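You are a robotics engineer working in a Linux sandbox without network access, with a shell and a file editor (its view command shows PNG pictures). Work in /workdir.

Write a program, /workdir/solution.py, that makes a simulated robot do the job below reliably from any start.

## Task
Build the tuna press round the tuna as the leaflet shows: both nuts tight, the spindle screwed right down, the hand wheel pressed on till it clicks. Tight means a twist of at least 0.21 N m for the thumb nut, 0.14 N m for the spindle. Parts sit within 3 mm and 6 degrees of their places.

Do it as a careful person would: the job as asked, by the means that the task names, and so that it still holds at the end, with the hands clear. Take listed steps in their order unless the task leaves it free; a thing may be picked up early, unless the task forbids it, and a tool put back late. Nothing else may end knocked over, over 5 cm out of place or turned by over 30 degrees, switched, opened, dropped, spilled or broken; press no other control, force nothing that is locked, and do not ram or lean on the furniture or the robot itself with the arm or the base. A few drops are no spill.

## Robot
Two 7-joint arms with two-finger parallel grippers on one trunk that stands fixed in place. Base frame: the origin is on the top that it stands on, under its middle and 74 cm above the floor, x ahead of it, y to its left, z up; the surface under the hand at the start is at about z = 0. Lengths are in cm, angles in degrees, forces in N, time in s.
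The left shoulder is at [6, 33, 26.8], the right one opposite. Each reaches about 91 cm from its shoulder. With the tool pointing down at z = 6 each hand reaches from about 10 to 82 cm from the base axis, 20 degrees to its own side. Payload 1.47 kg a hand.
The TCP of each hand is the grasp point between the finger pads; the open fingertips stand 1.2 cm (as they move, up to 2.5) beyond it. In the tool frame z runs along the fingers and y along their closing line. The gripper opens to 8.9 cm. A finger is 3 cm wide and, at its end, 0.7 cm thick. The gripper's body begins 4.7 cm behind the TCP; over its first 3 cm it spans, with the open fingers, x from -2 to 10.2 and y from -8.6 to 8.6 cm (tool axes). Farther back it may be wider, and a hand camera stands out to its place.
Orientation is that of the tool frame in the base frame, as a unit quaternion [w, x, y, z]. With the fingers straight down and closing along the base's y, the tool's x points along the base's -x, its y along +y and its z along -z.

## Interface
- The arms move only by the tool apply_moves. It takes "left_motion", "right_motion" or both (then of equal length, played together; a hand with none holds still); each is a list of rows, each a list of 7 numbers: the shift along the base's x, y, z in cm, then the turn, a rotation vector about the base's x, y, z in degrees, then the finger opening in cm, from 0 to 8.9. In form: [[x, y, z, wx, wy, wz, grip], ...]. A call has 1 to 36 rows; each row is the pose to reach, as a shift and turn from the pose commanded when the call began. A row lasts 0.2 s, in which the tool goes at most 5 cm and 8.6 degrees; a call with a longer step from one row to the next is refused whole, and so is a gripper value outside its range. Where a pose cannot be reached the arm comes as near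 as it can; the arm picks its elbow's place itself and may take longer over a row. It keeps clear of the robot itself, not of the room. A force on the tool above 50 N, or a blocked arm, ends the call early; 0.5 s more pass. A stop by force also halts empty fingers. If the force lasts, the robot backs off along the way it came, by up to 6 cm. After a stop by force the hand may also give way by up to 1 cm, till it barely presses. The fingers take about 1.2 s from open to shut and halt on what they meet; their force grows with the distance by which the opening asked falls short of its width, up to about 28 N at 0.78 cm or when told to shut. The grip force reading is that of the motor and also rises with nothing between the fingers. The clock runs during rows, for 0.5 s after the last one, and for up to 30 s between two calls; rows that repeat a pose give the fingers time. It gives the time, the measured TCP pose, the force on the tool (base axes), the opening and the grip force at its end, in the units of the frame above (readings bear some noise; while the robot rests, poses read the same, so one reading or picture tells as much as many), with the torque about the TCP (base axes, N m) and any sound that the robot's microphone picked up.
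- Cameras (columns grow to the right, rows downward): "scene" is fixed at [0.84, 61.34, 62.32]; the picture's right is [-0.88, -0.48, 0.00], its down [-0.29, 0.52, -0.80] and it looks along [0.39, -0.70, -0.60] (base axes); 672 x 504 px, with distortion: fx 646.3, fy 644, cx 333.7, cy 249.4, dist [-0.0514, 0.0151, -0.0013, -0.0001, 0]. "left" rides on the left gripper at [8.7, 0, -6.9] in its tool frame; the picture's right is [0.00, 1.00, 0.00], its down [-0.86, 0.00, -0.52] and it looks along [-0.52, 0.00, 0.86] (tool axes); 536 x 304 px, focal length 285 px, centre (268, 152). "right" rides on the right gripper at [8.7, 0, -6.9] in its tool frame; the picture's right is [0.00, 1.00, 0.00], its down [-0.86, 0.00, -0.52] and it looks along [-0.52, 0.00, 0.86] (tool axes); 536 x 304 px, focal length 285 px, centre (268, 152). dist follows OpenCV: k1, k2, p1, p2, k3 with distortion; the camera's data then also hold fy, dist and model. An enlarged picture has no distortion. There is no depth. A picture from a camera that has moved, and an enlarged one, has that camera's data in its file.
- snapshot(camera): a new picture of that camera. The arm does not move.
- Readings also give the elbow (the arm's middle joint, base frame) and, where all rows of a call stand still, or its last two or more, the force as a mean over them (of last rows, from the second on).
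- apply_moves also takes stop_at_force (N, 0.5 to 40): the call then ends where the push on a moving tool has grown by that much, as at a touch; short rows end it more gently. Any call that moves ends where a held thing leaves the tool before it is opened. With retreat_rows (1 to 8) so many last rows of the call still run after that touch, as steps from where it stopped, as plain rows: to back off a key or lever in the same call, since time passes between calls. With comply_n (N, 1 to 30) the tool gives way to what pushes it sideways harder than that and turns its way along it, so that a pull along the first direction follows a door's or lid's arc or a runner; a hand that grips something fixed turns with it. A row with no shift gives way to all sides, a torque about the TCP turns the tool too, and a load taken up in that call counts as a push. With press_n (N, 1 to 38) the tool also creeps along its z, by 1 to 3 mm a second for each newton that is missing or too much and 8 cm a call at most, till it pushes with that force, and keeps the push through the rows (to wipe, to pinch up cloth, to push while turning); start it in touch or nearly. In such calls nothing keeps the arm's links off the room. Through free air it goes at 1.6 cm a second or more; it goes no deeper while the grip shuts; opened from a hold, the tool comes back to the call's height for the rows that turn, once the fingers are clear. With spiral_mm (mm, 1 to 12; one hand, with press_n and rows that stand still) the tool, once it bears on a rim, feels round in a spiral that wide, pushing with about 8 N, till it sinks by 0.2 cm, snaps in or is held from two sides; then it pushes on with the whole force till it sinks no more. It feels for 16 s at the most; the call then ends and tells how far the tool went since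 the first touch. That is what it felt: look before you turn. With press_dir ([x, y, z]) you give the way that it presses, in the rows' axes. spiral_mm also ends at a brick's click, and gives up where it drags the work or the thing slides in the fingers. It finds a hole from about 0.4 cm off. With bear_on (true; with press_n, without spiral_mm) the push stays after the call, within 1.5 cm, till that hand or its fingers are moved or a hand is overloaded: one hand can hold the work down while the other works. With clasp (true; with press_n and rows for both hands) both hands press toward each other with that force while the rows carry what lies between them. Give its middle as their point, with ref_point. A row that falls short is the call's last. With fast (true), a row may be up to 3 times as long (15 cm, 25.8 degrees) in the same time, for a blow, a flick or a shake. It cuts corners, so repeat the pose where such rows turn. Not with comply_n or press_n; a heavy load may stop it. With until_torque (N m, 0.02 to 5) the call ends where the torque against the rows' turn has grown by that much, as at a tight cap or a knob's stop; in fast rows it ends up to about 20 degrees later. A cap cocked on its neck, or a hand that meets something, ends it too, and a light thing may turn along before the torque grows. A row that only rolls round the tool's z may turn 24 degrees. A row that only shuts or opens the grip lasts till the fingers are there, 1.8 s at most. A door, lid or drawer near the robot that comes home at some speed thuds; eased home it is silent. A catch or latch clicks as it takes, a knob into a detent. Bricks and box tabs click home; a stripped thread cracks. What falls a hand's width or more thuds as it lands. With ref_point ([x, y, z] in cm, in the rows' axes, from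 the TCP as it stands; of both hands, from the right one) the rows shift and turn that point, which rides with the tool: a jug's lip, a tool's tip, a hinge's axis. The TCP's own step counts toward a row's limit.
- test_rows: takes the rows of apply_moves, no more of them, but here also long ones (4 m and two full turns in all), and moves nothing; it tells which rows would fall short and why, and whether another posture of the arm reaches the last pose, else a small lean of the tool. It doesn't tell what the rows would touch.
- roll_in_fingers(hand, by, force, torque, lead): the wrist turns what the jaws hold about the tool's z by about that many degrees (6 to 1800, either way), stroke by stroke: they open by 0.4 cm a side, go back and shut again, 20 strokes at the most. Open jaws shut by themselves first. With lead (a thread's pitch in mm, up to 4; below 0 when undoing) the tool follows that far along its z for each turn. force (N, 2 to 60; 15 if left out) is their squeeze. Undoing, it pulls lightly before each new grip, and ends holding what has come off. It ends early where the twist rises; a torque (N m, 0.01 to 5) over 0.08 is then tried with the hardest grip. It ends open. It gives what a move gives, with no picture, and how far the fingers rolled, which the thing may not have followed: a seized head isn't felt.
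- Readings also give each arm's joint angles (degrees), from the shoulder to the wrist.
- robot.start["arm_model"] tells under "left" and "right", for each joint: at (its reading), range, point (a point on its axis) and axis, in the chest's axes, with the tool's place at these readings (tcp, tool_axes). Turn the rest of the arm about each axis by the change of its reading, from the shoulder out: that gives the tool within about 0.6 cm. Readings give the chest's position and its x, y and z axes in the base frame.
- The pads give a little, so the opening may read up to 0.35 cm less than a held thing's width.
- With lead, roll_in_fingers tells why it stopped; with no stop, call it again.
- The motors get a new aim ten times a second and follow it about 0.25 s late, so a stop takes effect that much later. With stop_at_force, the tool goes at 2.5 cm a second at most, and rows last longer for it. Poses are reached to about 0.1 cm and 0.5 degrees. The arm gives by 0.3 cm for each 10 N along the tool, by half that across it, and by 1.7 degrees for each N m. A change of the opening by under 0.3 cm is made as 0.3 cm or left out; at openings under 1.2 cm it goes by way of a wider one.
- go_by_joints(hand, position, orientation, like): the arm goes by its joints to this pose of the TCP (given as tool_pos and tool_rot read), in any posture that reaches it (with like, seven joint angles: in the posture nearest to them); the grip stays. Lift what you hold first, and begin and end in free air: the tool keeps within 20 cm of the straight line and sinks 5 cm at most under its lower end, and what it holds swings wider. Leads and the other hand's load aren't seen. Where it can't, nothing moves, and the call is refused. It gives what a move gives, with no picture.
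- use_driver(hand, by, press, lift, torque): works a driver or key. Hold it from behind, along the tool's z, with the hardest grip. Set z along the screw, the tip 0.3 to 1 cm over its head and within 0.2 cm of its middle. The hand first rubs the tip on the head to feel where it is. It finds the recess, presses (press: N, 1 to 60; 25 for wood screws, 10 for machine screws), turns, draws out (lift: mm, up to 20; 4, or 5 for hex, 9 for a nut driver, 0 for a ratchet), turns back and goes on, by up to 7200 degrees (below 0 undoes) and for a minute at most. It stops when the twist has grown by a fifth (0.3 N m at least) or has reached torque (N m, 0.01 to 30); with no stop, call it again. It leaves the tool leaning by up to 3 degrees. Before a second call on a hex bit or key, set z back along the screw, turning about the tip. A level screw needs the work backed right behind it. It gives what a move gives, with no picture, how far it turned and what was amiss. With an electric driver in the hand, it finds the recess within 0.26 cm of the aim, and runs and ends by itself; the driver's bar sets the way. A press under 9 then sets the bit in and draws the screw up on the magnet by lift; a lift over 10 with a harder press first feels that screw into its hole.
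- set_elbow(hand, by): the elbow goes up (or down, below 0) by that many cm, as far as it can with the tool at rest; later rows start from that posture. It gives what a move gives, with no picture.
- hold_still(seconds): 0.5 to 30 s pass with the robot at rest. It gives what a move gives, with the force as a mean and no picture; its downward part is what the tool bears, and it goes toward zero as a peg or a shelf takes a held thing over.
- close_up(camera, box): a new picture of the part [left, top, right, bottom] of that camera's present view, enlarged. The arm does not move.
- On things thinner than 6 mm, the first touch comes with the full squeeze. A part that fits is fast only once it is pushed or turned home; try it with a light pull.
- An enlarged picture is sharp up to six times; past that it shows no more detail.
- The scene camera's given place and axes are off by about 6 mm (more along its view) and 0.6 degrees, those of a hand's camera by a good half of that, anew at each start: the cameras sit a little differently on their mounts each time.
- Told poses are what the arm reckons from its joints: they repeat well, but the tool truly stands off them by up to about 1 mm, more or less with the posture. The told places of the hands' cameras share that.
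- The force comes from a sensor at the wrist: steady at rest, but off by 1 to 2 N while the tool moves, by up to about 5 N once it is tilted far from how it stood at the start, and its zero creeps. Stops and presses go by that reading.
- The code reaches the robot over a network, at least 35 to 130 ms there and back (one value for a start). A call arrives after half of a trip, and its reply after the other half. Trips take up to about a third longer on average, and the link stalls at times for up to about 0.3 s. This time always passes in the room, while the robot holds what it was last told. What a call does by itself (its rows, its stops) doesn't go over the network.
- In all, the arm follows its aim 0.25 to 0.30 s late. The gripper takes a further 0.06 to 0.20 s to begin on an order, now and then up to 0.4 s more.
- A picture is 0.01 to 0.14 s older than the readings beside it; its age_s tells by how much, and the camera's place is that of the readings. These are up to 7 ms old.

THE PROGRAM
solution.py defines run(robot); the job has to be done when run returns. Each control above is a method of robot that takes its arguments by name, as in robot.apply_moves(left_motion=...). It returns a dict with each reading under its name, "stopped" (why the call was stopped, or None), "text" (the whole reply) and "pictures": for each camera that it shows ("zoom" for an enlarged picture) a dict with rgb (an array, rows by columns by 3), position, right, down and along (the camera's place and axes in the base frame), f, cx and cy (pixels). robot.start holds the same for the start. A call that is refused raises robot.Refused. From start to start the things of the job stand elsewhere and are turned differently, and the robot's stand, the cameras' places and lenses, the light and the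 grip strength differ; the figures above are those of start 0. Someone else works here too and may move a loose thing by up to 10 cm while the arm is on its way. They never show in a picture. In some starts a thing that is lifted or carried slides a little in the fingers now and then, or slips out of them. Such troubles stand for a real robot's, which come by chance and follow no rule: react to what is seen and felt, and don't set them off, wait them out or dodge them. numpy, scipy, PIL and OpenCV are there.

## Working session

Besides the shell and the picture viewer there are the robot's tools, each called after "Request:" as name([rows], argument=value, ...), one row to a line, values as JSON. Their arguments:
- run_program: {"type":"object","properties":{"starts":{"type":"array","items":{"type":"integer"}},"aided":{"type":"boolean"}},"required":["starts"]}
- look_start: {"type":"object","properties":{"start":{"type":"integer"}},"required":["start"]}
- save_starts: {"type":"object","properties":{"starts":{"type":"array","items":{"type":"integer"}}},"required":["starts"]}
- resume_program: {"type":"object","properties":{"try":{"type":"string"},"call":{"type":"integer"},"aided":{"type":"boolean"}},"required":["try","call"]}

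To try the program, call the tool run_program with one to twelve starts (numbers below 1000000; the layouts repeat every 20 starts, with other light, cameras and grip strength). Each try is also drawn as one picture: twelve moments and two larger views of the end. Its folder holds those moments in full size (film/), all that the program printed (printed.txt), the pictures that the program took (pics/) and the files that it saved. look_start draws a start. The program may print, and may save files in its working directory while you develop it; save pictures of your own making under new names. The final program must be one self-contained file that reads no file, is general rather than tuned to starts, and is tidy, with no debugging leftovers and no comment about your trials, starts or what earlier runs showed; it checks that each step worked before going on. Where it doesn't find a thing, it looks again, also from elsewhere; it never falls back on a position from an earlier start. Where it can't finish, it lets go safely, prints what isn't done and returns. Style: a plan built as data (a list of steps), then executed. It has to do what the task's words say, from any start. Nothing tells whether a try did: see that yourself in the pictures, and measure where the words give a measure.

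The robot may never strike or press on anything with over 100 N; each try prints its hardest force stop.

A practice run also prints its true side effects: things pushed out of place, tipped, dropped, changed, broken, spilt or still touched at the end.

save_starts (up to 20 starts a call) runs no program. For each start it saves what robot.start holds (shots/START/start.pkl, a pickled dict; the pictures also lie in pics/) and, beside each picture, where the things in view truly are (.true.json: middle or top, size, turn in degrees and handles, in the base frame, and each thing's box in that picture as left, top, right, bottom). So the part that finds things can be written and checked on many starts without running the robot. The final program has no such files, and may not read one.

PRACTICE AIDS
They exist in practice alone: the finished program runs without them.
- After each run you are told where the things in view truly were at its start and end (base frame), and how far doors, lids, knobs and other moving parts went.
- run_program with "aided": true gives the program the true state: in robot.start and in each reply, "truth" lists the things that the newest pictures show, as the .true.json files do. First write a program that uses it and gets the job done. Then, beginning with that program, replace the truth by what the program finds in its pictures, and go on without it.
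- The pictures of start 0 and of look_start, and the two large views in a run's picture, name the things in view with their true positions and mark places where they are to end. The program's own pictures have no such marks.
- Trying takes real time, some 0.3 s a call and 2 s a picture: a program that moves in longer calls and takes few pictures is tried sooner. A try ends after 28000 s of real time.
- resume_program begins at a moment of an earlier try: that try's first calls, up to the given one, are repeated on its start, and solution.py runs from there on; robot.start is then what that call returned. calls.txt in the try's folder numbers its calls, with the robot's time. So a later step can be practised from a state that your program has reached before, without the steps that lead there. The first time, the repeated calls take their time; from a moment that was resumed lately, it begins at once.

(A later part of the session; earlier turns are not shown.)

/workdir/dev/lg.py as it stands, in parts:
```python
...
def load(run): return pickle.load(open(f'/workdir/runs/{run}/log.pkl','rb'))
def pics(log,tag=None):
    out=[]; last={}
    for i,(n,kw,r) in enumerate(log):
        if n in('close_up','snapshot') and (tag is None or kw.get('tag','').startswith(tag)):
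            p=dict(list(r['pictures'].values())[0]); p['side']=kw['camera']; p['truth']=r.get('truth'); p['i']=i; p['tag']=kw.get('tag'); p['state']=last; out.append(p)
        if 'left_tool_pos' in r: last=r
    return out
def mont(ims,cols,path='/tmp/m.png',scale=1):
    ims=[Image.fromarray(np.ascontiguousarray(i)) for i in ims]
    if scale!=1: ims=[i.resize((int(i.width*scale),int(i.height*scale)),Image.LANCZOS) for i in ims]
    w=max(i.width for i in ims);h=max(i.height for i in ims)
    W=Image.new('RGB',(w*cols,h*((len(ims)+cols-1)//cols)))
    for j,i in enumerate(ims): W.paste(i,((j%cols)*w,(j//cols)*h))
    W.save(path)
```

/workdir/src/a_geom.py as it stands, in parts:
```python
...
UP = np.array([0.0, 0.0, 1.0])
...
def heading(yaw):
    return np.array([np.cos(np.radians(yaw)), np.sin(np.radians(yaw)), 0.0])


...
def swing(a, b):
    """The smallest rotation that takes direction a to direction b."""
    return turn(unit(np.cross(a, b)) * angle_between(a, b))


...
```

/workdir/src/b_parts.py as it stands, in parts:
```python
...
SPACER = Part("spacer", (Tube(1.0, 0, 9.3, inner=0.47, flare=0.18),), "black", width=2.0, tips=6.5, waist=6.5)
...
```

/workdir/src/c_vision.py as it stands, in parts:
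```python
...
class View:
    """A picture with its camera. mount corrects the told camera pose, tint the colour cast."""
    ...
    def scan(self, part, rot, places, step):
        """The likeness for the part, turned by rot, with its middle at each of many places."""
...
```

```bash
cd /workdir; cat dev/logger.py; cat dev/mv.py; cat dev/t21.py; cat dev/lg.py; cat dev/t19.py
```

```text
_LOG = []; _SEEN = set()
def note(*a, view=None, show=None, loud=False):
    def f(x):
        if isinstance(x, np.ndarray): return '[' + ' '.join(f'{v:.2f}' for v in x.ravel()) + ']'
        if isinstance(x, (float, np.floating)): return f'{x:.2f}'
        return (str(x)[:22] if str(x).startswith('stopped in') else str(x))
    line = f'{len(_LOG) - 1:4d} ' + ' '.join(f(x) for x in a)
    if view is not None:
        im = np.clip(view.image, 0, 255).astype(np.uint8).copy()
        if show:
            p, t, w = view.outline(*show)
            for (u, v), k in zip(view.project(show[1].to_world(p)), w):
                if abs(u) < 5000 and abs(v) < 5000: cv2.circle(im, (int(round(u)), int(round(v))), 1, (0, 255, 0) if k >= .9 else (255, 0, 255), -1)
        cv2.imwrite(f'v{len(_LOG) - 1:04d}.jpg', im[..., ::-1])
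    open('dbg.txt', 'a').write(line + '\n')
    if loud: print(line[:200])


class _Log:
    """dev only: records every call"""
    def __init__(s, robot):
        import pickle
        s._r = robot; s.Refused = robot.Refused; s.log = _LOG; s.start = robot.start
        if 'arm_model' not in s.start:
            st = dict(robot.hold_still(seconds=0.5)); st['arm_model'] = pickle.load(open('/workdir/shots/0/start.pkl', 'rb'))['arm_model']; s.start = st
        s.log.append(('start', {}, s.start)); s.tag = ''
    def __getattr__(s, name):
        f = getattr(s._r, name)
        def call(**kw):
            r = f(**kw)
            s.log.append((name, dict(kw, tag=s.tag), r))
            odd = [l[:120] for l in r.get('text', '').split('\n') if any(w in l for w in ('leant', 'hardest', 'blocked', 'heard', 'short', 'overload')) and l not in _SEEN]
            _SEEN.update(l for l in odd if 'hardest' in l)
            if odd and name != 'test_rows': note('  !!', name, odd, loud=any('leant' in l or 'hardest' in l for l in odd))
            return r
        return call
    def save(s):
        import pickle
        pickle.dump(s.log, open('log.pkl', 'wb'))
_run = run
def run(robot):
    import time
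    t = time.time(); lg = _Log(robot)
    try: _run(lg)
    finally: lg.save(); print('real s', round(time.time() - t), 'calls', len(lg.log))
import sys; sys.path.insert(0,'/workdir/dev')
from lg import *
# mv.py cols RUN:call ...
ims=[]
for a in sys.argv[2:]:
    r,cs=a.split(':')
    for c in cs.split(','): ims.append(np.array(Image.open(f'/workdir/runs/{r}/v{int(c):04d}.jpg')))
mont(ims,int(sys.argv[1]))
# true in-hand pose at each look during a hold
from lib import *
import sys,re
inv={v.name:k for k,v in NAMES.items()}
def tool(r,sd):
    w,x,y,z=r[f'{sd}_tool_rot']; return Pose(np.array(r[f'{sd}_tool_pos']),Rotation.from_quat([x,y,z,w]).as_matrix())
for run in sys.argv[1:]:
    l=load(run); print('==',run)
    for line in open(f'/workdir/runs/{run}/dbg.txt'):
        m=re.match(r'\s*(\d+) fetch (.*) (left|right) tilt (\S+)',line)
        if m: name,sd,tilt=m[2],m[3],m[4]
        m=re.match(r'\s*(\d+) look \D+ [\d.]+ \[(.*?)\]',line)
        if m: seen=np.array(m[2].split(),float); T=[t for t in l[int(m[1])][2]['truth'] if t['name']==inv[name]]; true0=min(T,key=lambda t:np.linalg.norm(t['centre']-seen)) if T else None
        m=re.match(r'\s*(\d+) gripped',line)
        if m: g=tool(l[int(m[1])][2],sd); nominal=g.to_local(seen)*[1,0,1]; t0=g.to_local(true0['centre'])
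        m=re.match(r'\s*(\d+) in hand \D+(.*)',line)
        if m:
            i=int(m[1]); p=tool(l[i-1][2],sd); T=[t for t in l[i][2]['truth'] if t['name']==inv[name]]
            if not T: print(i,name,'no truth'); continue
            t=min(T,key=lambda t:np.linalg.norm(t['centre']-p.pos))
            print(i,name[-7:],sd[0],tilt,'seen-true',(nominal-t0)[[0,2]],'true-nominal',p.to_local(t['centre'])-nominal,'tilt',t['tilt'],'| fit',m[2].strip())
import pickle, numpy as np, glob
from PIL import Image
def load(run): return pickle.load(open(f'/workdir/runs/{run}/log.pkl','rb'))
def pics(log,tag=None):
    out=[]; last={}
    for i,(n,kw,r) in enumerate(log):
        if n in('close_up','snapshot') and (tag is None or kw.get('tag','').startswith(tag)):
            p=dict(list(r['pictures'].values())[0]); p['side']=kw['camera']; p['truth']=r.get('truth'); p['i']=i; p['tag']=kw.get('tag'); p['state']=last; out.append(p)
        if 'left_tool_pos' in r: last=r
    return out
def mont(ims,cols,path='/tmp/m.png',scale=1):
    ims=[Image.fromarray(np.ascontiguousarray(i)) for i in ims]
    if scale!=1: ims=[i.resize((int(i.width*scale),int(i.height*scale)),Image.LANCZOS) for i in ims]
    w=max(i.width for i in ims);h=max(i.height for i in ims)
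    W=Image.new('RGB',(w*cols,h*((len(ims)+cols-1)//cols)))
    for j,i in enumerate(ims): W.paste(i,((j%cols)*w,(j//cols)*h))
    W.save(path)
from lib import *
import sys
l=load(sys.argv[1]); sd=sys.argv[2]; prev=None
for i in range(int(sys.argv[3]),int(sys.argv[4])):
    n,kw,r=l[i]
    if f'{sd}_tool_pos' not in r: continue
    p=np.array(r[f'{sd}_tool_pos']); m=kw.get(f'{sd}_motion')
    print(i,n[:6],r['time_s'],p,'cmd',np.round(m[-1][:3],2) if m else kw.get('position') and np.round(kw['position'],2),len(m) if m else '','got',None if prev is None else (p-prev).round(2),'F',r[f'{sd}_ft_force'],r[f'{sd}_opening'],(r['stopped'] or '')[:110]); prev=p
```

```bash
cd /workdir/dev; export OMP_NUM_THREADS=1; python t19.py 020_start25 right 226 262 | cut -c1-200; cat lib.py; python - <<'E'
from lib import *
l=load('020_start25')
P=[p for p in pics(l) if p['i']>232]
for p in P:
    print(p['i'],p['side'],[(t['name'],t['centre'],t.get('tilt')) for t in p['truth'] if 'spacer' in t['name']])
mont([p['rgb'] for p in P],3)
E
```

```text
227 apply_ 393.3 [ 35.03 -28.91  13.99] cmd [ 0.09  0.07 -2.  ] 1 got None F [0.3, -0.1, 0.0] 4.41 
228 apply_ 396.0 [ 35.03 -28.89  10.19] cmd [ 0.   0.  -3.8] 10 got [ 0.    0.02 -3.8 ] F [0.1, 0.1, 0.4] 4.41 
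229 apply_ 397.4 [ 35.03 -28.89  10.19] cmd [0. 0. 0.] 1 got [0. 0. 0.] F [0.1, 0.1, 0.4] 1.99 
230 hold_s 398.6 [ 35.03 -28.89  10.19] cmd None  got [0. 0. 0.] F [0.2, 0.1, 0.3] 1.99 
231 apply_ 399.8 [ 35.1  -28.95  12.26] cmd [0. 0. 2.] 3 got [ 0.07 -0.06  2.07] F [0.1, 0.2, -0.2] 1.88 
232 apply_ 401.3 [ 35.02 -28.92  21.44] cmd [0.   0.   9.29] 4 got [-0.08  0.03  9.18] F [-0.1, 0.1, 0.3] 0.76 stopped in row 4 (right hand): the held thing left the tool; the commanded pose is now th
233 apply_ 402.6 [ 35.06 -28.91  21.47] cmd [0. 0. 0.] 1 got [0.04 0.01 0.03] F [0.2, -0.1, 0.1] 2.96 
234 apply_ 404.1 [ 34.99 -28.94  25.48] cmd [-0.01  0.01  4.  ] 4 got [-0.07 -0.03  4.01] F [0.3, -0.1, -0.1] 2.96 
235 apply_ 405.9 [ 34.99 -28.93  25.47] cmd None  got [ 0.    0.01 -0.01] F [0.3, 0.1, 0.0] 2.96 
236 go_by_ 408.6 [ 41.   -41.01  44.01] cmd [ 40.98 -40.99  44.  ]  got [  6.01 -12.08  18.54] F [0.4, 0.0, 0.3] 2.96 
237 go_by_ 411.8 [ 41.   -40.98  43.99] cmd [33.96 49.66 34.44]  got [ 0.    0.03 -0.02] F [0.3, 0.1, 0.2] 2.96 
238 hold_s 413.0 [ 41.   -40.98  43.99] cmd None  got [0. 0. 0.] F [0.3, 0.2, 0.1] 2.96 
240 go_by_ 414.4 [ 40.99 -41.    43.99] cmd [33.96 36.66 34.44]  got [-0.01 -0.02  0.  ] F [0.2, 0.1, 0.2] 2.96 
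241 hold_s 415.5 [ 40.98 -41.    43.99] cmd None  got [-0.01  0.    0.  ] F [0.4, 0.2, 0.0] 2.96 
243 go_by_ 417.0 [ 40.99 -41.    43.99] cmd [33.96 23.66 34.44]  got [0.01 0.   0.  ] F [0.3, 0.2, 0.1] 2.96 
244 hold_s 418.1 [ 41.   -40.98  43.99] cmd None  got [0.01 0.02 0.  ] F [0.3, 0.2, 0.0] 2.96 
246 go_by_ 419.6 [ 40.99 -41.    43.99] cmd [33.97 10.66 34.44]  got [-0.01 -0.02  0.  ] F [0.3, 0.2, 0.1] 2.96 
247 hold_s 420.7 [ 41.   -40.99  43.99] cmd None  got [0.01 0.01 0.  ] F [0.3, 0.2, 0.1] 2.96 
249 apply_ 422.6 [ 40.99 -40.99  43.98] cmd [0. 0. 0.] 1 got [-0.01  0.   -0.01] F [0.2, 0.2, 0.2] 8.87 
250 go_by_ 424.7 [ 41.   -40.98  43.98] cmd [36. 40. 36.]  got [0.01 0.01 0.  ] F [0.2, 0.1, 0.0] 8.87 
251 go_by_ 428.7 [34.   -2.34 34.44] cmd [33.97 -2.34 34.44]  got [-7.   38.64 -9.54] F [0.1, 0.0, 0.0] 8.87 
252 hold_s 429.8 [34.01 -2.37 34.43] cmd None  got [ 0.01 -0.03 -0.01] F [0.0, 0.0, 0.2] 8.87 
254 go_by_ 431.4 [ 33.98 -15.36  34.45] cmd [ 33.98 -15.34  34.44]  got [ -0.03 -12.99   0.02] F [-0.2, 0.2, 0.1] 8.87 
255 hold_s 432.5 [ 33.98 -15.34  34.45] cmd None  got [0.   0.02 0.  ] F [-0.1, 0.3, 0.1] 8.87 
257 go_by_ 434.6 [ 33.99 -28.21  34.41] cmd [ 33.98 -28.34  34.44]  got [  0.01 -12.87  -0.04] F [0.2, 0.2, 0.1] 8.87 
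258 hold_s 435.8 [ 33.99 -28.21  34.41] cmd None  got [0. 0. 0.] F [0.0, 0.1, 0.1] 8.87 
260 go_by_ 463.4 [ 40.98 -40.94  43.99] cmd [ 40.98 -40.99  44.  ]  got [  6.99 -12.73   9.58] F [0.3, -0.2, 0.0] 8.87 
import sys; sys.path.insert(0,'/workdir/dev')
import glob as _g
def note(*a,**k): pass
for _f in sorted(_g.glob('/workdir/src/*.py')): exec(compile(open(_f).read(),_f,'exec'))
from lg import *
np.set_printoptions(suppress=True,linewidth=200,precision=2)
NAMES={'drip dish':DISH,'drain block':BLOCK,'cake of tuna':TUNA,'perforated sleeve':SLEEVE,'plunger':PLUNGER,'bridge bar':BRIDGE,'spacer tube':SPACER,'thumb nut':NUT,'spindle':SPINDLE,'hand wheel':WHEEL}
def draw(view,items,scale=1,screens=()):
    im=cv2.resize(np.clip(view.image,0,255).astype(np.uint8),None,fx=scale,fy=scale,interpolation=cv2.INTER_CUBIC)
    for part,pose in items:
        p,t,w=view.outline(part,pose)
        for (u,v),k in zip((view.project(pose.to_world(p))+.5)*scale-.5,w):
            if abs(u)<5000 and abs(v)<5000: cv2.circle(im,(int(round(u)),int(round(v))),1,(0,255,0) if k>=.9 else (255,0,255),-1)
    return im
def all_truth(l):
    T=[]
    for _,_,r in l:
        for t in r.get('truth') or []:
            if not any(u['name']==t['name'] and np.linalg.norm(np.subtract(u['centre'],t['centre']))<1 for u in T): T.append(t)
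    return T
def scene(s,_D={}):
    if not _D: _D.update(pickle.load(open('/workdir/dev/survey.pkl','rb')))
    d=_D[s]
    class Rb: start=d['start']
    mk=lambda p:View(p,d['mount'][p['side']],d['tint'][p['side']])
    return Bench(at(*d['C'],0),[Arm(Rb,'left'),Arm(Rb,'right')]),[mk(p) for p in d['survey']],d['T'],[mk(p) for p in d['spindle']]
239 left [('spacer tube', [26.1, 10.0, 8.9], 0), ('spacer tube', [35.0, -29.0, 5.9], 0)]
242 left [('spacer tube', [26.1, 10.0, 8.9], 0), ('spacer tube', [35.0, -29.0, 5.9], 0)]
245 left [('spacer tube', [26.1, 10.0, 8.9], 0), ('spacer tube', [35.0, -29.0, 5.9], 0)]
248 left [('spacer tube', [26.1, 10.0, 8.9], 0), ('spacer tube', [35.0, -29.0, 5.9], 0)]
253 right [('spacer tube', [26.1, 10.0, 8.9], 0), ('spacer tube', [35.0, -29.0, 5.9], 0)]
256 right [('spacer tube', [26.1, 10.0, 8.9], 0), ('spacer tube', [35.0, -29.0, 5.9], 0)]
259 right [('spacer tube', [26.1, 10.0, 8.9], 0), ('spacer tube', [35.0, -29.0, 5.9], 0)]Traceback (most recent call last):
  File "/workdir/dev/t19.py", line 5, in <module>
    n,kw,r=l[i]
           ~^^^
IndexError: list index out of range
```

View /tmp/m.png

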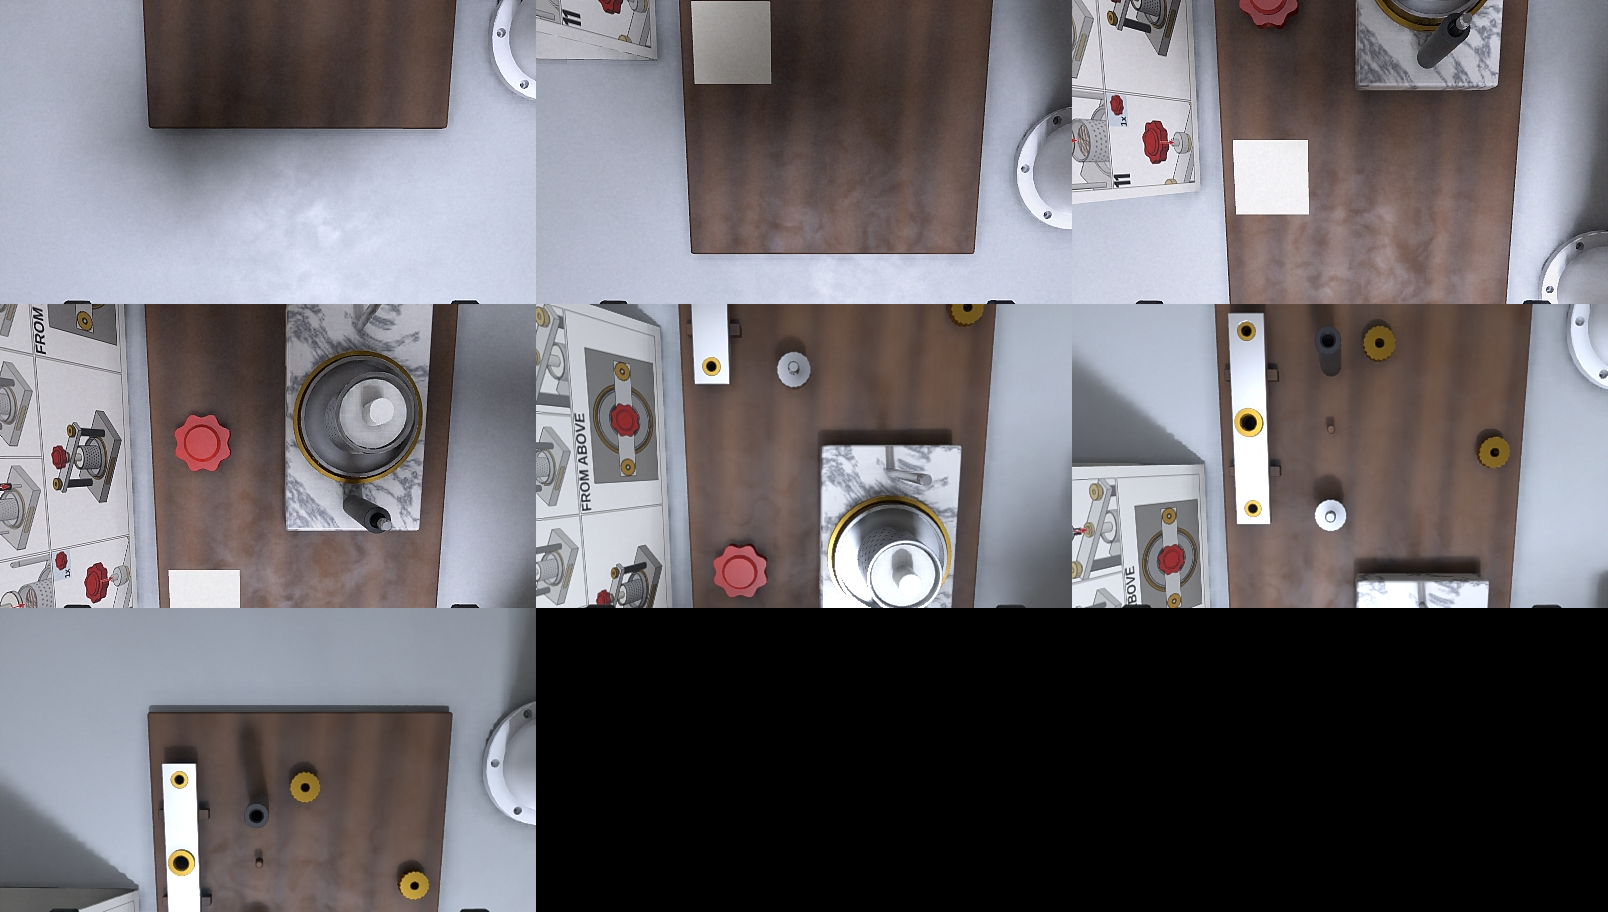

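```bash
cd /workdir/dev; export OMP_NUM_THREADS=1; cat t30.py; python - <<'E'
from lib import *
l=load('020_start25')
P=[p for p in pics(l) if p['i']>232]
mount={'left':np.array([-0.04,0.10,-0.10,0.14,-0.10,0.03]),'right':np.array([-0.01,0.17,0.56,0.25,-0.11,0.02])}
V=[View(p,mount[p['side']],np.ones(3)) for p in P]
for yaw in (84,90,96):
    rot=swing(UP,heading(yaw))
    print(yaw,[v.scan(SPACER,rot,np.array([[6.97,16.51,1.0]]),0.25).ravel() for v in V])
print(P[3]['rgb'][150,-6:],P[3]['rgb'][150,:4], P[3]['rgb'][-4:,200])
E
```

```text
# survey scores from run logs: true score / best false score.  t30.py parts RUNGLOB...
from lib import *
import sys,glob,os,re
B=pickle.load(open('bear.pkl','rb'))
def survey_of(run):
    l=load(run); txt=open(f'/workdir/runs/{run}/dbg.txt').read()
    cal={m[2]:(int(m[1]),np.array(m[3].split(),float),np.array(m[4].split(),float),float(m[5])) for m in re.finditer(r'(\d+) calib (\w+) \[(.*?)\] \[(.*?)\] (\S+)',txt)}
    end=int(re.search(r'(\d+) spot',txt)[1]); P=pics(l); press=at(*cal['left'][2],cal['left'][3]); views=[]; tint={}
    for sd in cal:
        v=View([p for p in P if p['side']==sd and p['i']<=cal[sd][0]][-5],cal[sd][1][3:],np.ones(3))
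        m=np.median(sample(v.smooth,v.project(grid(press.pos,3.5,.1)+PLINTH_TOP*UP)),axis=0); tint[sd]=m/m.mean()
    for p in P:
        if cal[p['side']][0]<p['i']<=end: views.append(View(p,cal[p['side']][1][3:],tint[p['side']]))
    class Rb: start=l[0][2]
    b=Bench(press,[Arm(Rb,'left'),Arm(Rb,'right')]); b.place_leaflet(views)
    return b,views,all_truth(l[:end+1]),l
def true_pose(t,s,b):
    part=NAMES[t['name']]; c=np.array(t['centre'])
    rot=turn((90 if part is BRIDGE else 0)*UP) if t['tilt']<5 else swing(UP,heading(B[s%20])) if t['tilt']==90 else turn([180,0,0]) if t['tilt']>170 else turn([0,t['tilt'],0])
    return Pose(c-rot@part.middle,rot)
if __name__=='__main__':
    parts=[globals()[n] for n in sys.argv[1].split(',')]; out={}
    for d in sorted(sum([glob.glob('/workdir/runs/'+g+'*') for g in sys.argv[2:]],[])):
        run=os.path.basename(d); s=int(run.split('start')[1]); b,vs,T,_=survey_of(run)
        allt=[Thing(NAMES[t['name']],true_pose(t,s,b)) for t in T if t['name'] in NAMES]
        for part in parts:
            k=SEARCH_ORDER.index(part); b.things=[t for t in allt if SEARCH_ORDER.index(t.part)<k]; o=''
            for t in [t for t in allt if t.part is part]+[None]:
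                th=Thing(part); sc,th.pose=b.sighting(th,vs); b.things.append(th)
                ok=th.pose and min(np.linalg.norm(th.middle-u.middle) for u in allt if u.part is part)<1
                o+=f"{int(100*sc)}{'' if ok or t is None else '!'}/"
            out.setdefault(part.name,[]).append(f'{s}:{o[:-1]}')
    for n,a in out.items(): print(n,*a)
84 [array([0., 0.]), array([0., 0.]), array([0.  , 0.66]), array([0.  , 0.57]), array([0., 0.]), array([0., 0.]), array([0., 0.])]
90 [array([0., 0.]), array([0., 0.]), array([0.21, 0.5 ]), array([0.  , 0.69]), array([0., 0.]), array([0., 0.]), array([0., 0.])]
96 [array([0., 0.]), array([0., 0.]), array([6.05, 0.48]), array([0.  , 0.73]), array([0., 0.]), array([0., 0.]), array([0., 0.])]
[[112 115 123]
 [108 112 120]
 [107 110 117]
 [108 111 119]
 [106 107 115]
 [106 106 114]] [[204 200 207]
 [202 200 208]
 [205 202 209]
 [205 202 210]] [[238 237 241]
 [239 238 242]
 [237 236 238]
 [236 235 239]]
```

```bash
cd /workdir; grep -n "spindle" runs/020_start27/dbg.txt | cut -c1-200 | head -40; awk '$1>=300 && $1<=420' runs/020_start27/dbg.txt | cut -c1-200 | head -120
```

```text
15:  71 spot spindle 0.56 [35.46 -28.24 2.67] 90.00 0.00
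130: 424 fetch spindle right tilt -35 width 3.00 yaw 0.00 to [9.00 -17.00 1.20]
131: 429 look spindle 0.36 [35.37 -28.22 2.67] 90.00 6.73
133: 440 in hand spindle 0.74 0.67 [0.00 0.00 0.38]
137: 446 in hand spindle 0.75 0.64 [0.00 0.00 0.42]
226: 579 TROUBLE the spindle does not go down
227: 585 fetch spindle right tilt -35 width 3.00 yaw 6.96 to [9.00 -17.00 1.20]
228: 591 look spindle 0.34 [35.59 -28.16 2.71] 89.98 6.82
230: 602 in hand spindle 0.55 0.35 [0.00 0.00 0.46]
234: 608 in hand spindle 0.57 0.54 [0.00 0.00 0.26]
323: 741 TROUBLE the spindle does not go down
324: 748 fetch spindle right tilt -35 width 3.00 yaw 6.75 to [9.00 -17.00 1.20]
325: 754 look spindle 0.29 [35.87 -28.31 2.88] 89.96 10.79
327: 765 in hand spindle 0.56 0.46 [0.00 0.00 0.46]
331: 771 in hand spindle 0.59 0.62 [0.00 0.00 0.02]
420: 904 TROUBLE the spindle does not go down
421: 910 fetch spindle right tilt -35 width 3.00 yaw 10.78 to [9.00 -17.00 1.20]
422: 916 look spindle 0.32 [35.69 -28.26 2.85] 90.14 9.41
424: 927 in hand spindle 0.61 0.52 [0.00 0.00 0.38]
428: 933 in hand spindle 0.63 0.65 [0.00 0.00 0.06]
517:1068 TROUBLE the spindle does not go down
518:1074 fetch spindle right tilt -35 width 3.00 yaw 9.32 to [9.00 -17.00 1.20]
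519:1080 look spindle 0.32 [35.70 -28.32 2.89] 89.96 11.46
521:1091 in hand spindle 0.56 0.43 [0.00 0.00 0.46]
525:1097 in hand spindle 0.56 0.56 [0.00 0.00 0.14]
614:1231 TROUBLE the spindle does not go down
615:1237 fetch spindle right tilt -35 width 3.00 yaw 11.73 to [9.00 -17.00 1.20]
616:1243 look spindle 0.29 [35.84 -28.04 2.95] 89.84 7.53
618:1254 in hand spindle 0.51 0.38 [0.00 0.00 0.42]
622:1260 in hand spindle 0.48 0.48 [0.00 0.00 0.10]
711:1394 TROUBLE the spindle does not go down
712:1400 fetch spindle right tilt -35 width 3.00 yaw 7.51 to [9.00 -17.00 1.20]
713:1406 look spindle 0.29 [35.82 -28.00 2.96] 89.73 8.66
715:1417 in hand spindle 0.51 0.32 [0.00 0.00 0.46]
719:1423 in hand spindle 0.53 0.53 [0.00 0.00 0.10]
808:1567 TROUBLE the spindle does not go down
809:1575 fetch spindle right tilt -35 width 3.00 yaw 8.99 to [9.00 -17.00 1.20]
810:1581 look spindle 0.28 [35.97 -28.05 3.03] 89.77 12.47
812:1592 in hand spindle 0.50 0.40 [0.00 0.00 0.46]
816:1598 in hand spindle 0.45 0.47 [0.00 0.00 0.02]
 311 spot thumb nut 0.70 [32.46 -37.49 1.95] 0.00 0.00
 311 fetch thumb nut right tilt 0 width 3.00 yaw -97.38 to [0.06 8.02 15.45]
 316 look thumb nut 0.59 [32.54 -37.41 1.95] 0.00 90.12
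 320 gripped 3.00 [-0.30 -0.10 0.50] [0.02 -0.03 0.02]
 326 in hand thumb nut 0.56 0.57 [0.00 0.00 -0.02]
 328   over [-0.00 0.01 1.36] [0.11 -0.04 0.02]
 329   lower [0.03 -0.02 -0.03] [0.50 0.00 1.50] stopped in row 13 (rig
 332   roll 0.28 None ['fingers rolled: 720.0', 'strokes: 5']
 333   roll 0.60 None ['fingers rolled: 720.0', 'strokes: 5']
 334   roll 0.83 None ['fingers rolled: 720.0', 'strokes: 5']
 335   roll 0.85 the twist at the wrist rose to the torque asked for ['fingers rolled: 17.0', 'strokes: 2']
 339 look thumb nut 0.46 [31.00 0.03 15.45] 0.00 142.47
 339 SEAT thumb nut [-0.00 8.00 14.70]
 339 fetch thumb nut right tilt -12 width 3.00 yaw -52.38 to [14.00 1.97 1.20]
 344 look thumb nut 0.76 [24.77 -39.39 1.95] 0.00 90.12
 348 gripped 3.00 [-0.20 0.10 0.60] [-0.02 0.05 -0.00]
 350   !! apply_moves ['heard: thud']
 350 TROUBLE the thumb nut slipped out of the fingers
 376 spot thumb nut 0.65 [24.71 -39.49 1.95] 0.00 0.00
 376 fetch thumb nut right tilt -12 width 3.00 yaw -52.38 to [14.00 1.97 1.20]
 381 look thumb nut 0.75 [24.87 -39.45 1.95] 0.00 90.12
 385 gripped 3.00 [-0.30 -0.40 0.80] [-0.06 -0.03 -0.04]
 392   over [-0.02 0.00 1.02] [-0.02 0.05 -0.23]
 393   lower [0.00 0.03 -0.04] [-0.10 0.20 0.80] stopped in row 10 (rig
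 395 fetch thumb nut right tilt 0 width 3.00 yaw 164.77 to [0.01 -7.98 15.45]
 401 look thumb nut 0.72 [44.88 -5.89 1.91] 0.05 142.27
 405 gripped 2.89 [-0.10 -0.50 0.70] [0.02 0.04 0.05]
 411 in hand thumb nut 0.56 0.55 [0.00 0.00 -0.02]
 413   over [0.02 0.09 1.36] [-0.09 -0.21 0.02]
 414   lower [-0.01 0.05 0.00] [-0.40 0.40 0.60] stopped in row 13 (rig
 417   roll 0.19 None ['fingers rolled: 720.0', 'strokes: 5']
 418   roll 0.34 None ['fingers rolled: 720.0', 'strokes: 6']
 419   roll 0.57 None ['fingers rolled: 720.0', 'strokes: 6']
 420   roll 0.58 the twist at the wrist rose to the torque asked for ['fingers rolled: 8.0', 'strokes: 2']
```

```bash
cd /workdir/dev; export OMP_NUM_THREADS=1; sed -n 130,160p ../runs/020_start27/dbg.txt | cut -c1-200; python t21.py 020_start27 | tail -20; python mv.py 3 020_start27:429,440,446,591,602,608; python - <<'E'
from lib import *
l=load('020_start27')
for i in (71,429,440,446,591,602,754):
    print(i,[(t['centre'],t.get('tilt'),t.get('turn'),t['size']) for t in l[i][2]['truth'] if t['name']=='spindle'], l[i-1][2].get('right_tool_pos'))
E
```

```text
 424 fetch spindle right tilt -35 width 3.00 yaw 0.00 to [9.00 -17.00 1.20]
 429 look spindle 0.36 [35.37 -28.22 2.67] 90.00 6.73
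 433 gripped 2.96 [-0.80 -0.10 1.40] [-0.01 0.04 0.03]
 440 in hand spindle 0.74 0.67 [0.00 0.00 0.38]
 442   over [-0.00 0.04 2.58] [-0.09 0.08 -0.01]
 443   lower [0.03 0.04 1.29] [0.70 -0.80 0.30] stopped in row 14 (rig
 444   push [0.05 -0.03 1.24] [0.70 -1.40 2.40] [-0.03 -0.05 -0.03]
 446 in hand spindle 0.75 0.64 [0.00 0.00 0.42]
 448   lower [0.04 -0.06 0.32] [0.20 -0.20 1.10] stopped in row 13 (rig
 449   push [0.05 -0.06 0.31] [-0.50 -0.20 3.90] [-0.01 -0.03 -0.01]
 451   lower [0.05 -0.06 0.32] [-0.10 0.00 1.30] stopped in row 2 (righ
 452   push [0.05 -0.06 0.31] [-0.50 -0.20 4.10] [-0.01 -0.03 -0.01]
 454   lower [-0.01 -0.09 0.32] [0.40 0.00 1.30] stopped in row 3 (righ
 455   push [-0.00 -0.10 0.31] [-0.50 -0.20 4.20] [0.01 -0.07 -0.06]
 457   lower [-0.01 -0.07 0.32] [0.70 -0.10 1.30] stopped in row 2 (righ
 458   push [-0.01 -0.10 0.33] [1.80 0.90 3.60] [0.03 -0.09 -0.05]
 460   lower [-0.00 -0.09 0.34] [0.40 0.00 1.30] stopped in row 3 (righ
 461   push [-0.00 -0.09 0.33] [-0.40 -0.10 4.20] [0.00 -0.04 -0.02]
 463   lower [-0.00 -0.07 0.34] [0.30 -0.70 1.20] stopped in row 3 (righ
 464   push [0.01 -0.08 0.33] [-0.50 -0.60 4.10] [-0.03 -0.07 -0.04]
 466   lower [-0.01 -0.10 0.34] [0.80 0.00 1.30] stopped in row 3 (righ
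 467   push [-0.02 -0.10 0.33] [1.70 1.20 3.80] [-0.01 -0.10 -0.09]
 469   lower [-0.01 -0.09 0.34] [0.70 -0.70 1.20] stopped in row 3 (righ
 470   push [-0.01 -0.09 0.33] [-0.20 -0.70 4.40] [-0.04 -0.07 -0.04]
 472   lower [-0.01 -0.09 0.34] [0.10 -0.30 1.50] stopped in row 3 (righ
 473   push [-0.01 -0.10 0.33] [-0.40 -0.20 4.30] [-0.03 -0.04 -0.02]
 475   lower [-0.01 -0.10 0.34] [0.70 -0.10 1.50] stopped in row 3 (righ
 476   push [-0.02 -0.11 0.33] [1.90 0.90 4.00] [0.01 -0.08 -0.09]
 478   lower [-0.01 -0.10 0.34] [0.30 -0.40 1.60] stopped in row 3 (righ
 479   push [-0.01 -0.11 0.33] [-0.40 -0.60 4.40] [0.01 -0.05 -0.05]
 481   lower [-0.01 -0.11 0.34] [-0.10 -0.20 1.40] stopped in row 3 (righ
326 umb nut r 0 seen-true [0.02 0.05] true-nominal [-0.05  0.08 -0.07] tilt 0 | fit 0.56 0.57 [0.00 0.00 -0.02]
411 umb nut r 0 seen-true [0.02 0.09] true-nominal [-0.08 -0.02 -0.06] tilt 0 | fit 0.56 0.55 [0.00 0.00 -0.02]
440 spindle r -35 seen-true [-0.01  0.04] true-nominal [0.09 0.04 0.02] tilt 0 | fit 0.74 0.67 [0.00 0.00 0.38]
446 spindle r -35 seen-true [-0.01  0.04] true-nominal [0.11 0.02 0.05] tilt 0 | fit 0.75 0.64 [0.00 0.00 0.42]
602 spindle r -35 seen-true [ 0.15 -0.12] true-nominal [ 0.09 -0.06  0.35] tilt 1 | fit 0.55 0.35 [0.00 0.00 0.46]
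608 spindle r -35 seen-true [ 0.15 -0.12] true-nominal [0.13 0.05 0.36] tilt 1 | fit 0.57 0.54 [0.00 0.00 0.26]
765 spindle r -35 seen-true [ 0.26 -0.4 ] true-nominal [-0.08 -0.06  0.45] tilt 2 | fit 0.56 0.46 [0.00 0.00 0.46]
771 spindle r -35 seen-true [ 0.26 -0.4 ] true-nominal [-0.15 -0.05  0.47] tilt 2 | fit 0.59 0.62 [0.00 0.00 0.02]
927 spindle r -35 seen-true [ 0.15 -0.29] true-nominal [-0.1  -0.03  0.38] tilt 0 | fit 0.61 0.52 [0.00 0.00 0.38]
933 spindle r -35 seen-true [ 0.15 -0.29] true-nominal [-0.09 -0.    0.44] tilt 0 | fit 0.63 0.65 [0.00 0.00 0.06]
1091 spindle r -35 seen-true [ 0.21 -0.38] true-nominal [-0.06 -0.02  0.44] tilt 1 | fit 0.56 0.43 [0.00 0.00 0.46]
1097 spindle r -35 seen-true [ 0.21 -0.38] true-nominal [-0.09  0.01  0.39] tilt 1 | fit 0.56 0.56 [0.00 0.00 0.14]
1254 spindle r -35 seen-true [ 0.32 -0.53] true-nominal [-0.19  0.06  0.6 ] tilt 3 | fit 0.51 0.38 [0.00 0.00 0.42]
1260 spindle r -35 seen-true [ 0.32 -0.53] true-nominal [-0.14  0.01  0.59] tilt 3 | fit 0.48 0.48 [0.00 0.00 0.10]
1417 spindle r -35 seen-true [ 0.28 -0.52] true-nominal [-0.14 -0.03  0.78] tilt 4 | fit 0.51 0.32 [0.00 0.00 0.46]
1423 spindle r -35 seen-true [ 0.28 -0.52] true-nominal [-0.11 -0.02  0.77] tilt 4 | fit 0.53 0.53 [0.00 0.00 0.10]
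1592 spindle r -35 seen-true [ 0.42 -0.69] true-nominal [-0.25 -0.02  0.71] tilt 4 | fit 0.50 0.40 [0.00 0.00 0.46]
1598 spindle r -35 seen-true [ 0.42 -0.69] true-nominal [-0.52 -0.01  0.96] tilt 1 | fit 0.45 0.47 [0.00 0.00 0.02]
1704 spindle r -35 seen-true [ 0.4  -0.75] true-nominal [-0.34  0.05  0.85] tilt 5 | fit 0.37 0.26 [0.00 0.00 0.46]
1710 spindle r -35 seen-true [ 0.4  -0.75] true-nominal [-0.29  0.08  0.84] tilt 4 | fit 0.36 0.35 [0.00 0.00 0.22]
71 [([35.4, -28.4, 2.7], 90, None, [3.0, 3.0, 4.8])] [39.06, -38.2, 34.47]
429 [([35.4, -28.2, 2.7], 90, None, [3.0, 3.0, 4.8])] [40.42, -28.25, 10.02]
440 [([40.0, -24.9, 7.8], 0, None, [3.0, 3.0, 4.8])] [40.86, -26.47, 8.81]
446 [([40.0, -24.9, 4.9], 0, None, [3.0, 3.0, 4.8])] [40.9, -26.48, 5.91]
591 [([35.4, -28.2, 2.7], 90, None, [3.0, 3.0, 4.8])] [40.79, -27.53, 10.01]
602 [([39.8, -24.7, 7.6], 1, None, [3.0, 3.0, 4.8])] [40.87, -26.45, 8.81]
754 [([35.4, -28.2, 2.7], 90, None, [3.0, 3.0, 4.8])] [40.98, -27.56, 10.21]
```

View /tmp/m.png

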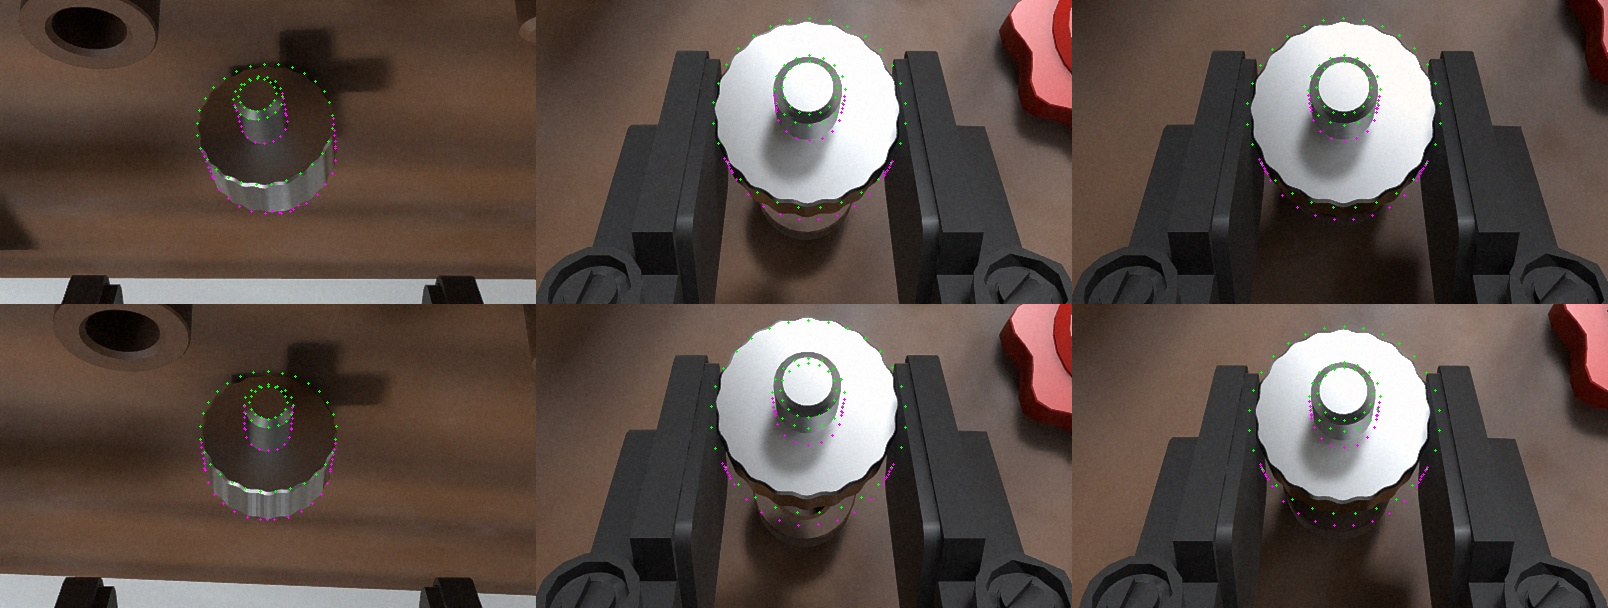

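```bash
cd /workdir/dev; export OMP_NUM_THREADS=1; cat t26.py t28.py; python t26.py 019; python t26.py 020; python t28.py 020_start23 020_start24
```

```text
# true seat offsets (mm) of the built-in parts, as last told, against what the program measured
from lib import *
import sys,glob,os,re
inv={v.name:k for k,v in NAMES.items()}
for d in sorted(glob.glob('/workdir/runs/'+sys.argv[1]+'*')):
    l=load(os.path.basename(d)); txt=open(d+'/dbg.txt').read()
    C=np.array(re.search(r'calib left \[.*?\] \[(.*?)\]',txt)[1].split(),float).round()
    out=[]
    for m in re.finditer(r'(\d+) SEAT (.*) \[(.*?)\]',txt):
        seat=np.array(m[3].split(),float); nom=np.array([0,8*np.sign(seat[1])*(abs(seat[1])>4)])
        def last(rng):
            for i in rng:
                T=[t for t in l[i][2].get('truth') or [] if t['name']==inv[m[2]] and np.linalg.norm(t['centre'][:2]-C[:2]-nom)<1.5]
                if T: return (10*(T[0]['centre'][:2]-C[:2]-nom)).round().astype(int)
        a,b=last([int(m[1])]),last(range(len(l)-1,0,-1))
        f=lambda v:'?' if v is None else f'{v[0]},{v[1]}'
        out.append(f"{m[2].split()[-1][:3]} {f((10*(seat[:2]-nom)).round().astype(int))}/{f(a)}"+(f">{f(b)}" if f(a)!=f(b) else ''))
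    print(d.split('_')[-1],' '.join(out))
from lib import *
import sys,re
for run in sys.argv[1:]:
    l=load(run); txt=open(f'/workdir/runs/{run}/dbg.txt').read()
    C=np.array(re.search(r'calib left \[.*?\] \[(.*?)\]',txt)[1].split(),float).round()
    print(run,[(m[1],m[2][-5:]) for m in re.finditer(r'(\d+) SEAT (.*) \[',txt)])
    for nm in('drip dish','drain block','cake of tuna','perforated sleeve','plunger'):
        prev=None;out=[];t=0
        for i,(n,kw,r) in enumerate(l):
            t=r.get('time_s',t)
            for T in r.get('truth') or []:
                if T['name']==nm and np.linalg.norm(T['centre'][:2]-C[:2])<1 and n=='close_up':
                    v=tuple((10*(T['centre'][:2]-C[:2])).round().astype(int))+(T['yaw'],)
                    if prev is None or v[:2]!=prev[:2]: out.append(f"{i}@{t:.0f}:{v[0]},{v[1]} y{v[2]:.0f}")
                    prev=v
        print('  ',nm[-6:],' | '.join(out))
start10 dis 1,0/1,0 blo 0,0/1,0>1,1 tun 1,0/0,1>1,1 sle 1,0/0,0>1,0 plu 0,0/0,0>1,0 spa 1,0/0,0>1,0 spa 0,0/0,0>1,1 bri 1,0/1,0 nut 0,1/0,0 nut 0,0/0,0 spi 2,0/1,0 whe 1,0/1,0
start11 dis 0,0/0,0>0,1 blo 1,2/0,1>1,1 tun 1,0/0,1 sle 1,1/0,1 plu 1,0/0,0 spa 0,0/0,0 spa 0,0/0,0 bri 1,0/0,0>1,0 nut 0,0/0,0 nut 0,0/0,0 spi 1,0/0,0>1,0 whe 0,0/1,0
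start12 dis -1,0/0,0 blo 0,0/0,0 tun 2,-1/1,0 sle 0,0/0,1
start13 dis 0,1/0,1>1,1 blo 0,0/0,0>0,1 tun 2,-1/0,0>1,0 sle 0,0/0,0 plu 0,-1/0,-1 spa 0,1/0,0>0,1 spa 0,0/0,0 bri 0,1/0,0>0,1 nut 0,0/0,0 nut 0,0/0,0 spi 1,1/0,0>0,1 whe 0,1/0,1
start15 dis 0,0/0,0 blo 1,0/0,0 tun 2,-2/1,-1 sle 1,0/1,0
start16 dis 0,0/0,-1 blo 0,0/0,0>0,-1 tun 1,-1/0,0 sle 0,-1/0,0>0,-1 plu -1,-1/-1,-1 spa 0,1/0,0 spa 0,-1/0,0 bri 0,0/0,0 nut 0,0/0,0 nut 0,0/0,0 spi 0,0/0,-1>0,0 whe 0,0/0,0
start17 dis 0,0/1,0>0,1 blo 0,0/0,0 tun 2,-1/1,0>0,0 sle 0,-1/0,-1>0,0 plu 0,-1/0,-1>-1,0 spa 0,1/0,1>-1,1 spa 0,0/1,0>1,1 bri 0,0/0,0 nut 0,0/-1,0>0,1 nut 0,0/0,0>0,1 spi 0,-1/0,0 whe 0,0/0,0
start18 dis 0,0/0,0 blo 1,0/1,0>0,-1 tun 1,0/1,0>-1,0 sle -1,-2/0,-1 plu 0,0/0,0 spa 0,1/0,1 spa 0,0/0,0 bri 0,0/0,0 nut 0,0/0,0 nut 0,0/0,0 spi 0,-1/-1,-1>0,0 whe 0,0/0,0
start19 dis 0,0/1,0 blo 0,0/0,0 tun 0,-1/0,0>-1,0 sle -1,-1/-1,0 plu 0,-1/0,-1 spa 1,0/1,0
start34 dis 0,0/0,0 blo -1,0/0,0>0,1 tun 1,-1/1,0 sle 1,0/1,1>0,0 plu 1,-1/0,-1 spa 0,0/0,0>-1,0 spa 0,0/0,0 bri 0,0/0,0 nut 0,0/0,0 nut 0,0/0,0 spi -1,-1/-1,0>0,0 whe -1,0/0,0
start21 dis 0,0/0,0 blo 0,-1/0,0 tun 2,-2/1,-1>0,-1 sle 0,-1/0,-1 plu 0,-1/0,-1 spa 0,0/0,0 spa 0,0/0,0>0,-1 bri 0,0/0,0>0,-1 nut 0,0/0,0 nut 0,0/0,0 spi 0,-1/0,-1 whe 0,0/0,-1
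start22 dis 0,1/0,0 blo 1,0/1,0 tun 2,0/1,0 sle 1,0/1,0>0,0 plu 0,0/0,0 spa 0,0/-1,0 spa 0,0/0,0 bri 0,0/0,0 nut 0,0/0,0 nut 0,0/0,0 spi 1,0/0,0 whe 0,0/0,0
start23 dis 0,0/0,-1>1,0 blo 1,-1/1,-1>2,1 tun 1,1/3,0>4,1 sle 3,1/3,1>2,0 plu 3,-1/2,0>3,0 spa 0,0/0,0>1,-1 spa 0,0/0,0>1,-1 bri 0,1/0,0>1,0 nut 0,0/0,0 nut 1,0/0,0 spi 2,0/1,0 whe 0,0/1,0
start24 dis 1,0/1,0>1,1 blo 1,0/1,0>1,2 tun 1,-1/1,1>1,3 sle 1,-2/1,2>1,1 plu 1,0/1,-1>1,0 spa 0,0/0,0>1,1 spa 0,0/0,0>0,1 bri 1,0/0,0 nut 1,0/0,1 nut 0,0/0,1 spi 1,1/0,0 whe 0,0/0,0
start25 dis 0,0/1,0 blo 0,1/1,1>0,1 tun 1,-1/0,0 sle 0,1/0,1 plu 0,1/0,1 spa 1,0/1,0
start26 dis 0,0/0,-1>0,0 blo 1,0/1,0 tun 1,-1/1,-1 sle 1,0/1,0 plu 0,0/1,-1>1,0 spa 0,1/0,0 spa 0,0/0,0 bri 0,0/0,-1 nut -1,0/0,0 nut 0,1/0,0 spi 1,0/0,-1 whe 0,0/0,-1
start27 dis -1,0/0,-1>-1,0 blo 0,0/0,0>-1,0 tun 1,-1/0,0>-1,0 sle 0,-1/0,0>-1,0 plu 0,0/0,-1>-1,-1 spa 0,0/0,0>-1,0 spa 0,0/0,0>-1,0 bri 0,0/0,0>-1,0 nut 0,0/0,0>-1,0 nut 0,0/0,0
start28 dis 0,0/0,-1 blo 0,0/1,0 tun 1,-1/0,-1>0,0 sle 1,0/1,0 plu 0,-1/1,-1>0,-1 spa 0,0/0,0 spa 0,0/0,0 bri 0,0/0,0 nut 0,0/0,0 nut 0,0/0,0 spi 0,-1/0,0 whe 0,0/0,0
start29 dis 0,0/0,0 blo 0,-1/0,-1>0,0 tun 1,-1/0,0 sle 0,-1/0,0 plu 0,0/0,0 spa 0,0/0,0 spa 0,0/0,0 bri 0,0/0,-1>0,0 nut 0,0/0,0 nut 0,0/0,0 spi 0,-1/0,-1>0,0 whe 0,0/0,0
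start32 dis 1,0/1,0 blo 1,0/1,0>1,-1 tun 2,-1/2,0>1,-1 sle 0,-1/0,-1 plu 1,-1/1,-1 spa 0,0/0,0>1,0 spa -1,0/0,0 bri 0,0/0,0 nut 0,0/0,0 nut 0,0/0,0 spi 0,-1/0,0 whe 0,0/0,0
start35 dis -1,0/0,0 blo 0,0/0,0>0,1 tun 1,-1/1,0 sle 0,0/0,0>0,1 plu 0,1/-1,1 spa 0,0/0,0 spa 0,0/0,0 bri 0,0/0,0 nut 0,1/0,0 nut 0,0/0,0 spi 0,0/0,0 whe 0,1/0,0
start39 dis 0,1/1,1>0,1 blo 0,1/1,1>0,1 tun 2,-2/0,0>-1,0 sle 0,1/0,1 plu 1,0/1,0 spa 0,0/0,0>0,1 spa 0,0/1,0 bri 1,0/1,0>0,0 nut 0,0/0,0 nut 0,0/0,0 spi 1,0/0,0 whe 0,0/0,0
020_start23 [('94', ' dish'), ('121', 'block'), ('150', 'tuna'), ('1002', 'leeve'), ('1026', 'unger'), ('1049', 'pacer'), ('1072', 'pacer'), ('1094', 'ridge'), ('1143', 'b nut'), ('1193', 'b nut'), ('1258', 'indle'), ('1288', 'wheel')]
   p dish 87@131:0,-1 y29 | 175@270:1,-1 y29 | 313@439:0,-1 y29 | 476@668:1,-1 y29 | 798@1111:0,1 y29 | 1002@1398:1,1 y30 | 1193@2020:1,0 y30
    block 112@166:1,-1 y76 | 313@439:0,0 y75 | 476@668:1,-1 y75 | 495@696:0,-1 y75 | 636@881:1,-2 y75 | 798@1111:0,2 y75 | 1002@1398:2,1 y73
   f tuna 150@226:3,0 y-158 | 175@270:5,1 y-157 | 798@1111:0,3 y-160 | 818@1148:1,1 y-160 | 975@1360:2,1 y-162 | 1002@1398:4,1 y-162 | 1193@2020:4,0 y-162 | 1288@2260:4,1 y-162
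   sleeve 167@249:6,2 y-167 | 332@468:5,2 y147 | 487@683:4,1 y101 | 495@696:5,1 y101 | 647@896:4,1 y56 | 809@1126:3,-1 y-169 | 818@1148:2,-1 y-169 | 966@1338:3,0 y146 | 1002@1398:3,1 y146 | 1026@1436:2,1 y146 | 1143@1783:3,1 y146 | 1193@2020:2,0 y146
   lunger 1018@1420:2,1 y-95 | 1026@1436:2,0 y-95 | 1143@1783:3,0 y-95
020_start24 [('96', ' dish'), ('120', 'block'), ('150', 'tuna'), ('175', 'leeve'), ('200', 'unger'), ('223', 'pacer'), ('246', 'pacer'), ('268', 'ridge'), ('300', 'b nut'), ('328', 'b nut'), ('425', 'indle'), ('455', 'wheel')]
   p dish 87@141:1,1 y-61 | 96@155:1,0 y-61 | 290@501:1,1 y-61
    block 113@180:1,0 y-37 | 175@293:1,1 y-37 | 300@673:1,2 y-37
   f tuna 150@242:1,1 y117 | 175@293:1,2 y117 | 425@1125:1,3 y117
   sleeve 166@263:1,2 y-28 | 200@335:1,0 y-28 | 290@501:1,1 y-28
   lunger 192@318:1,-1 y-145 | 290@501:1,0 y-145
```

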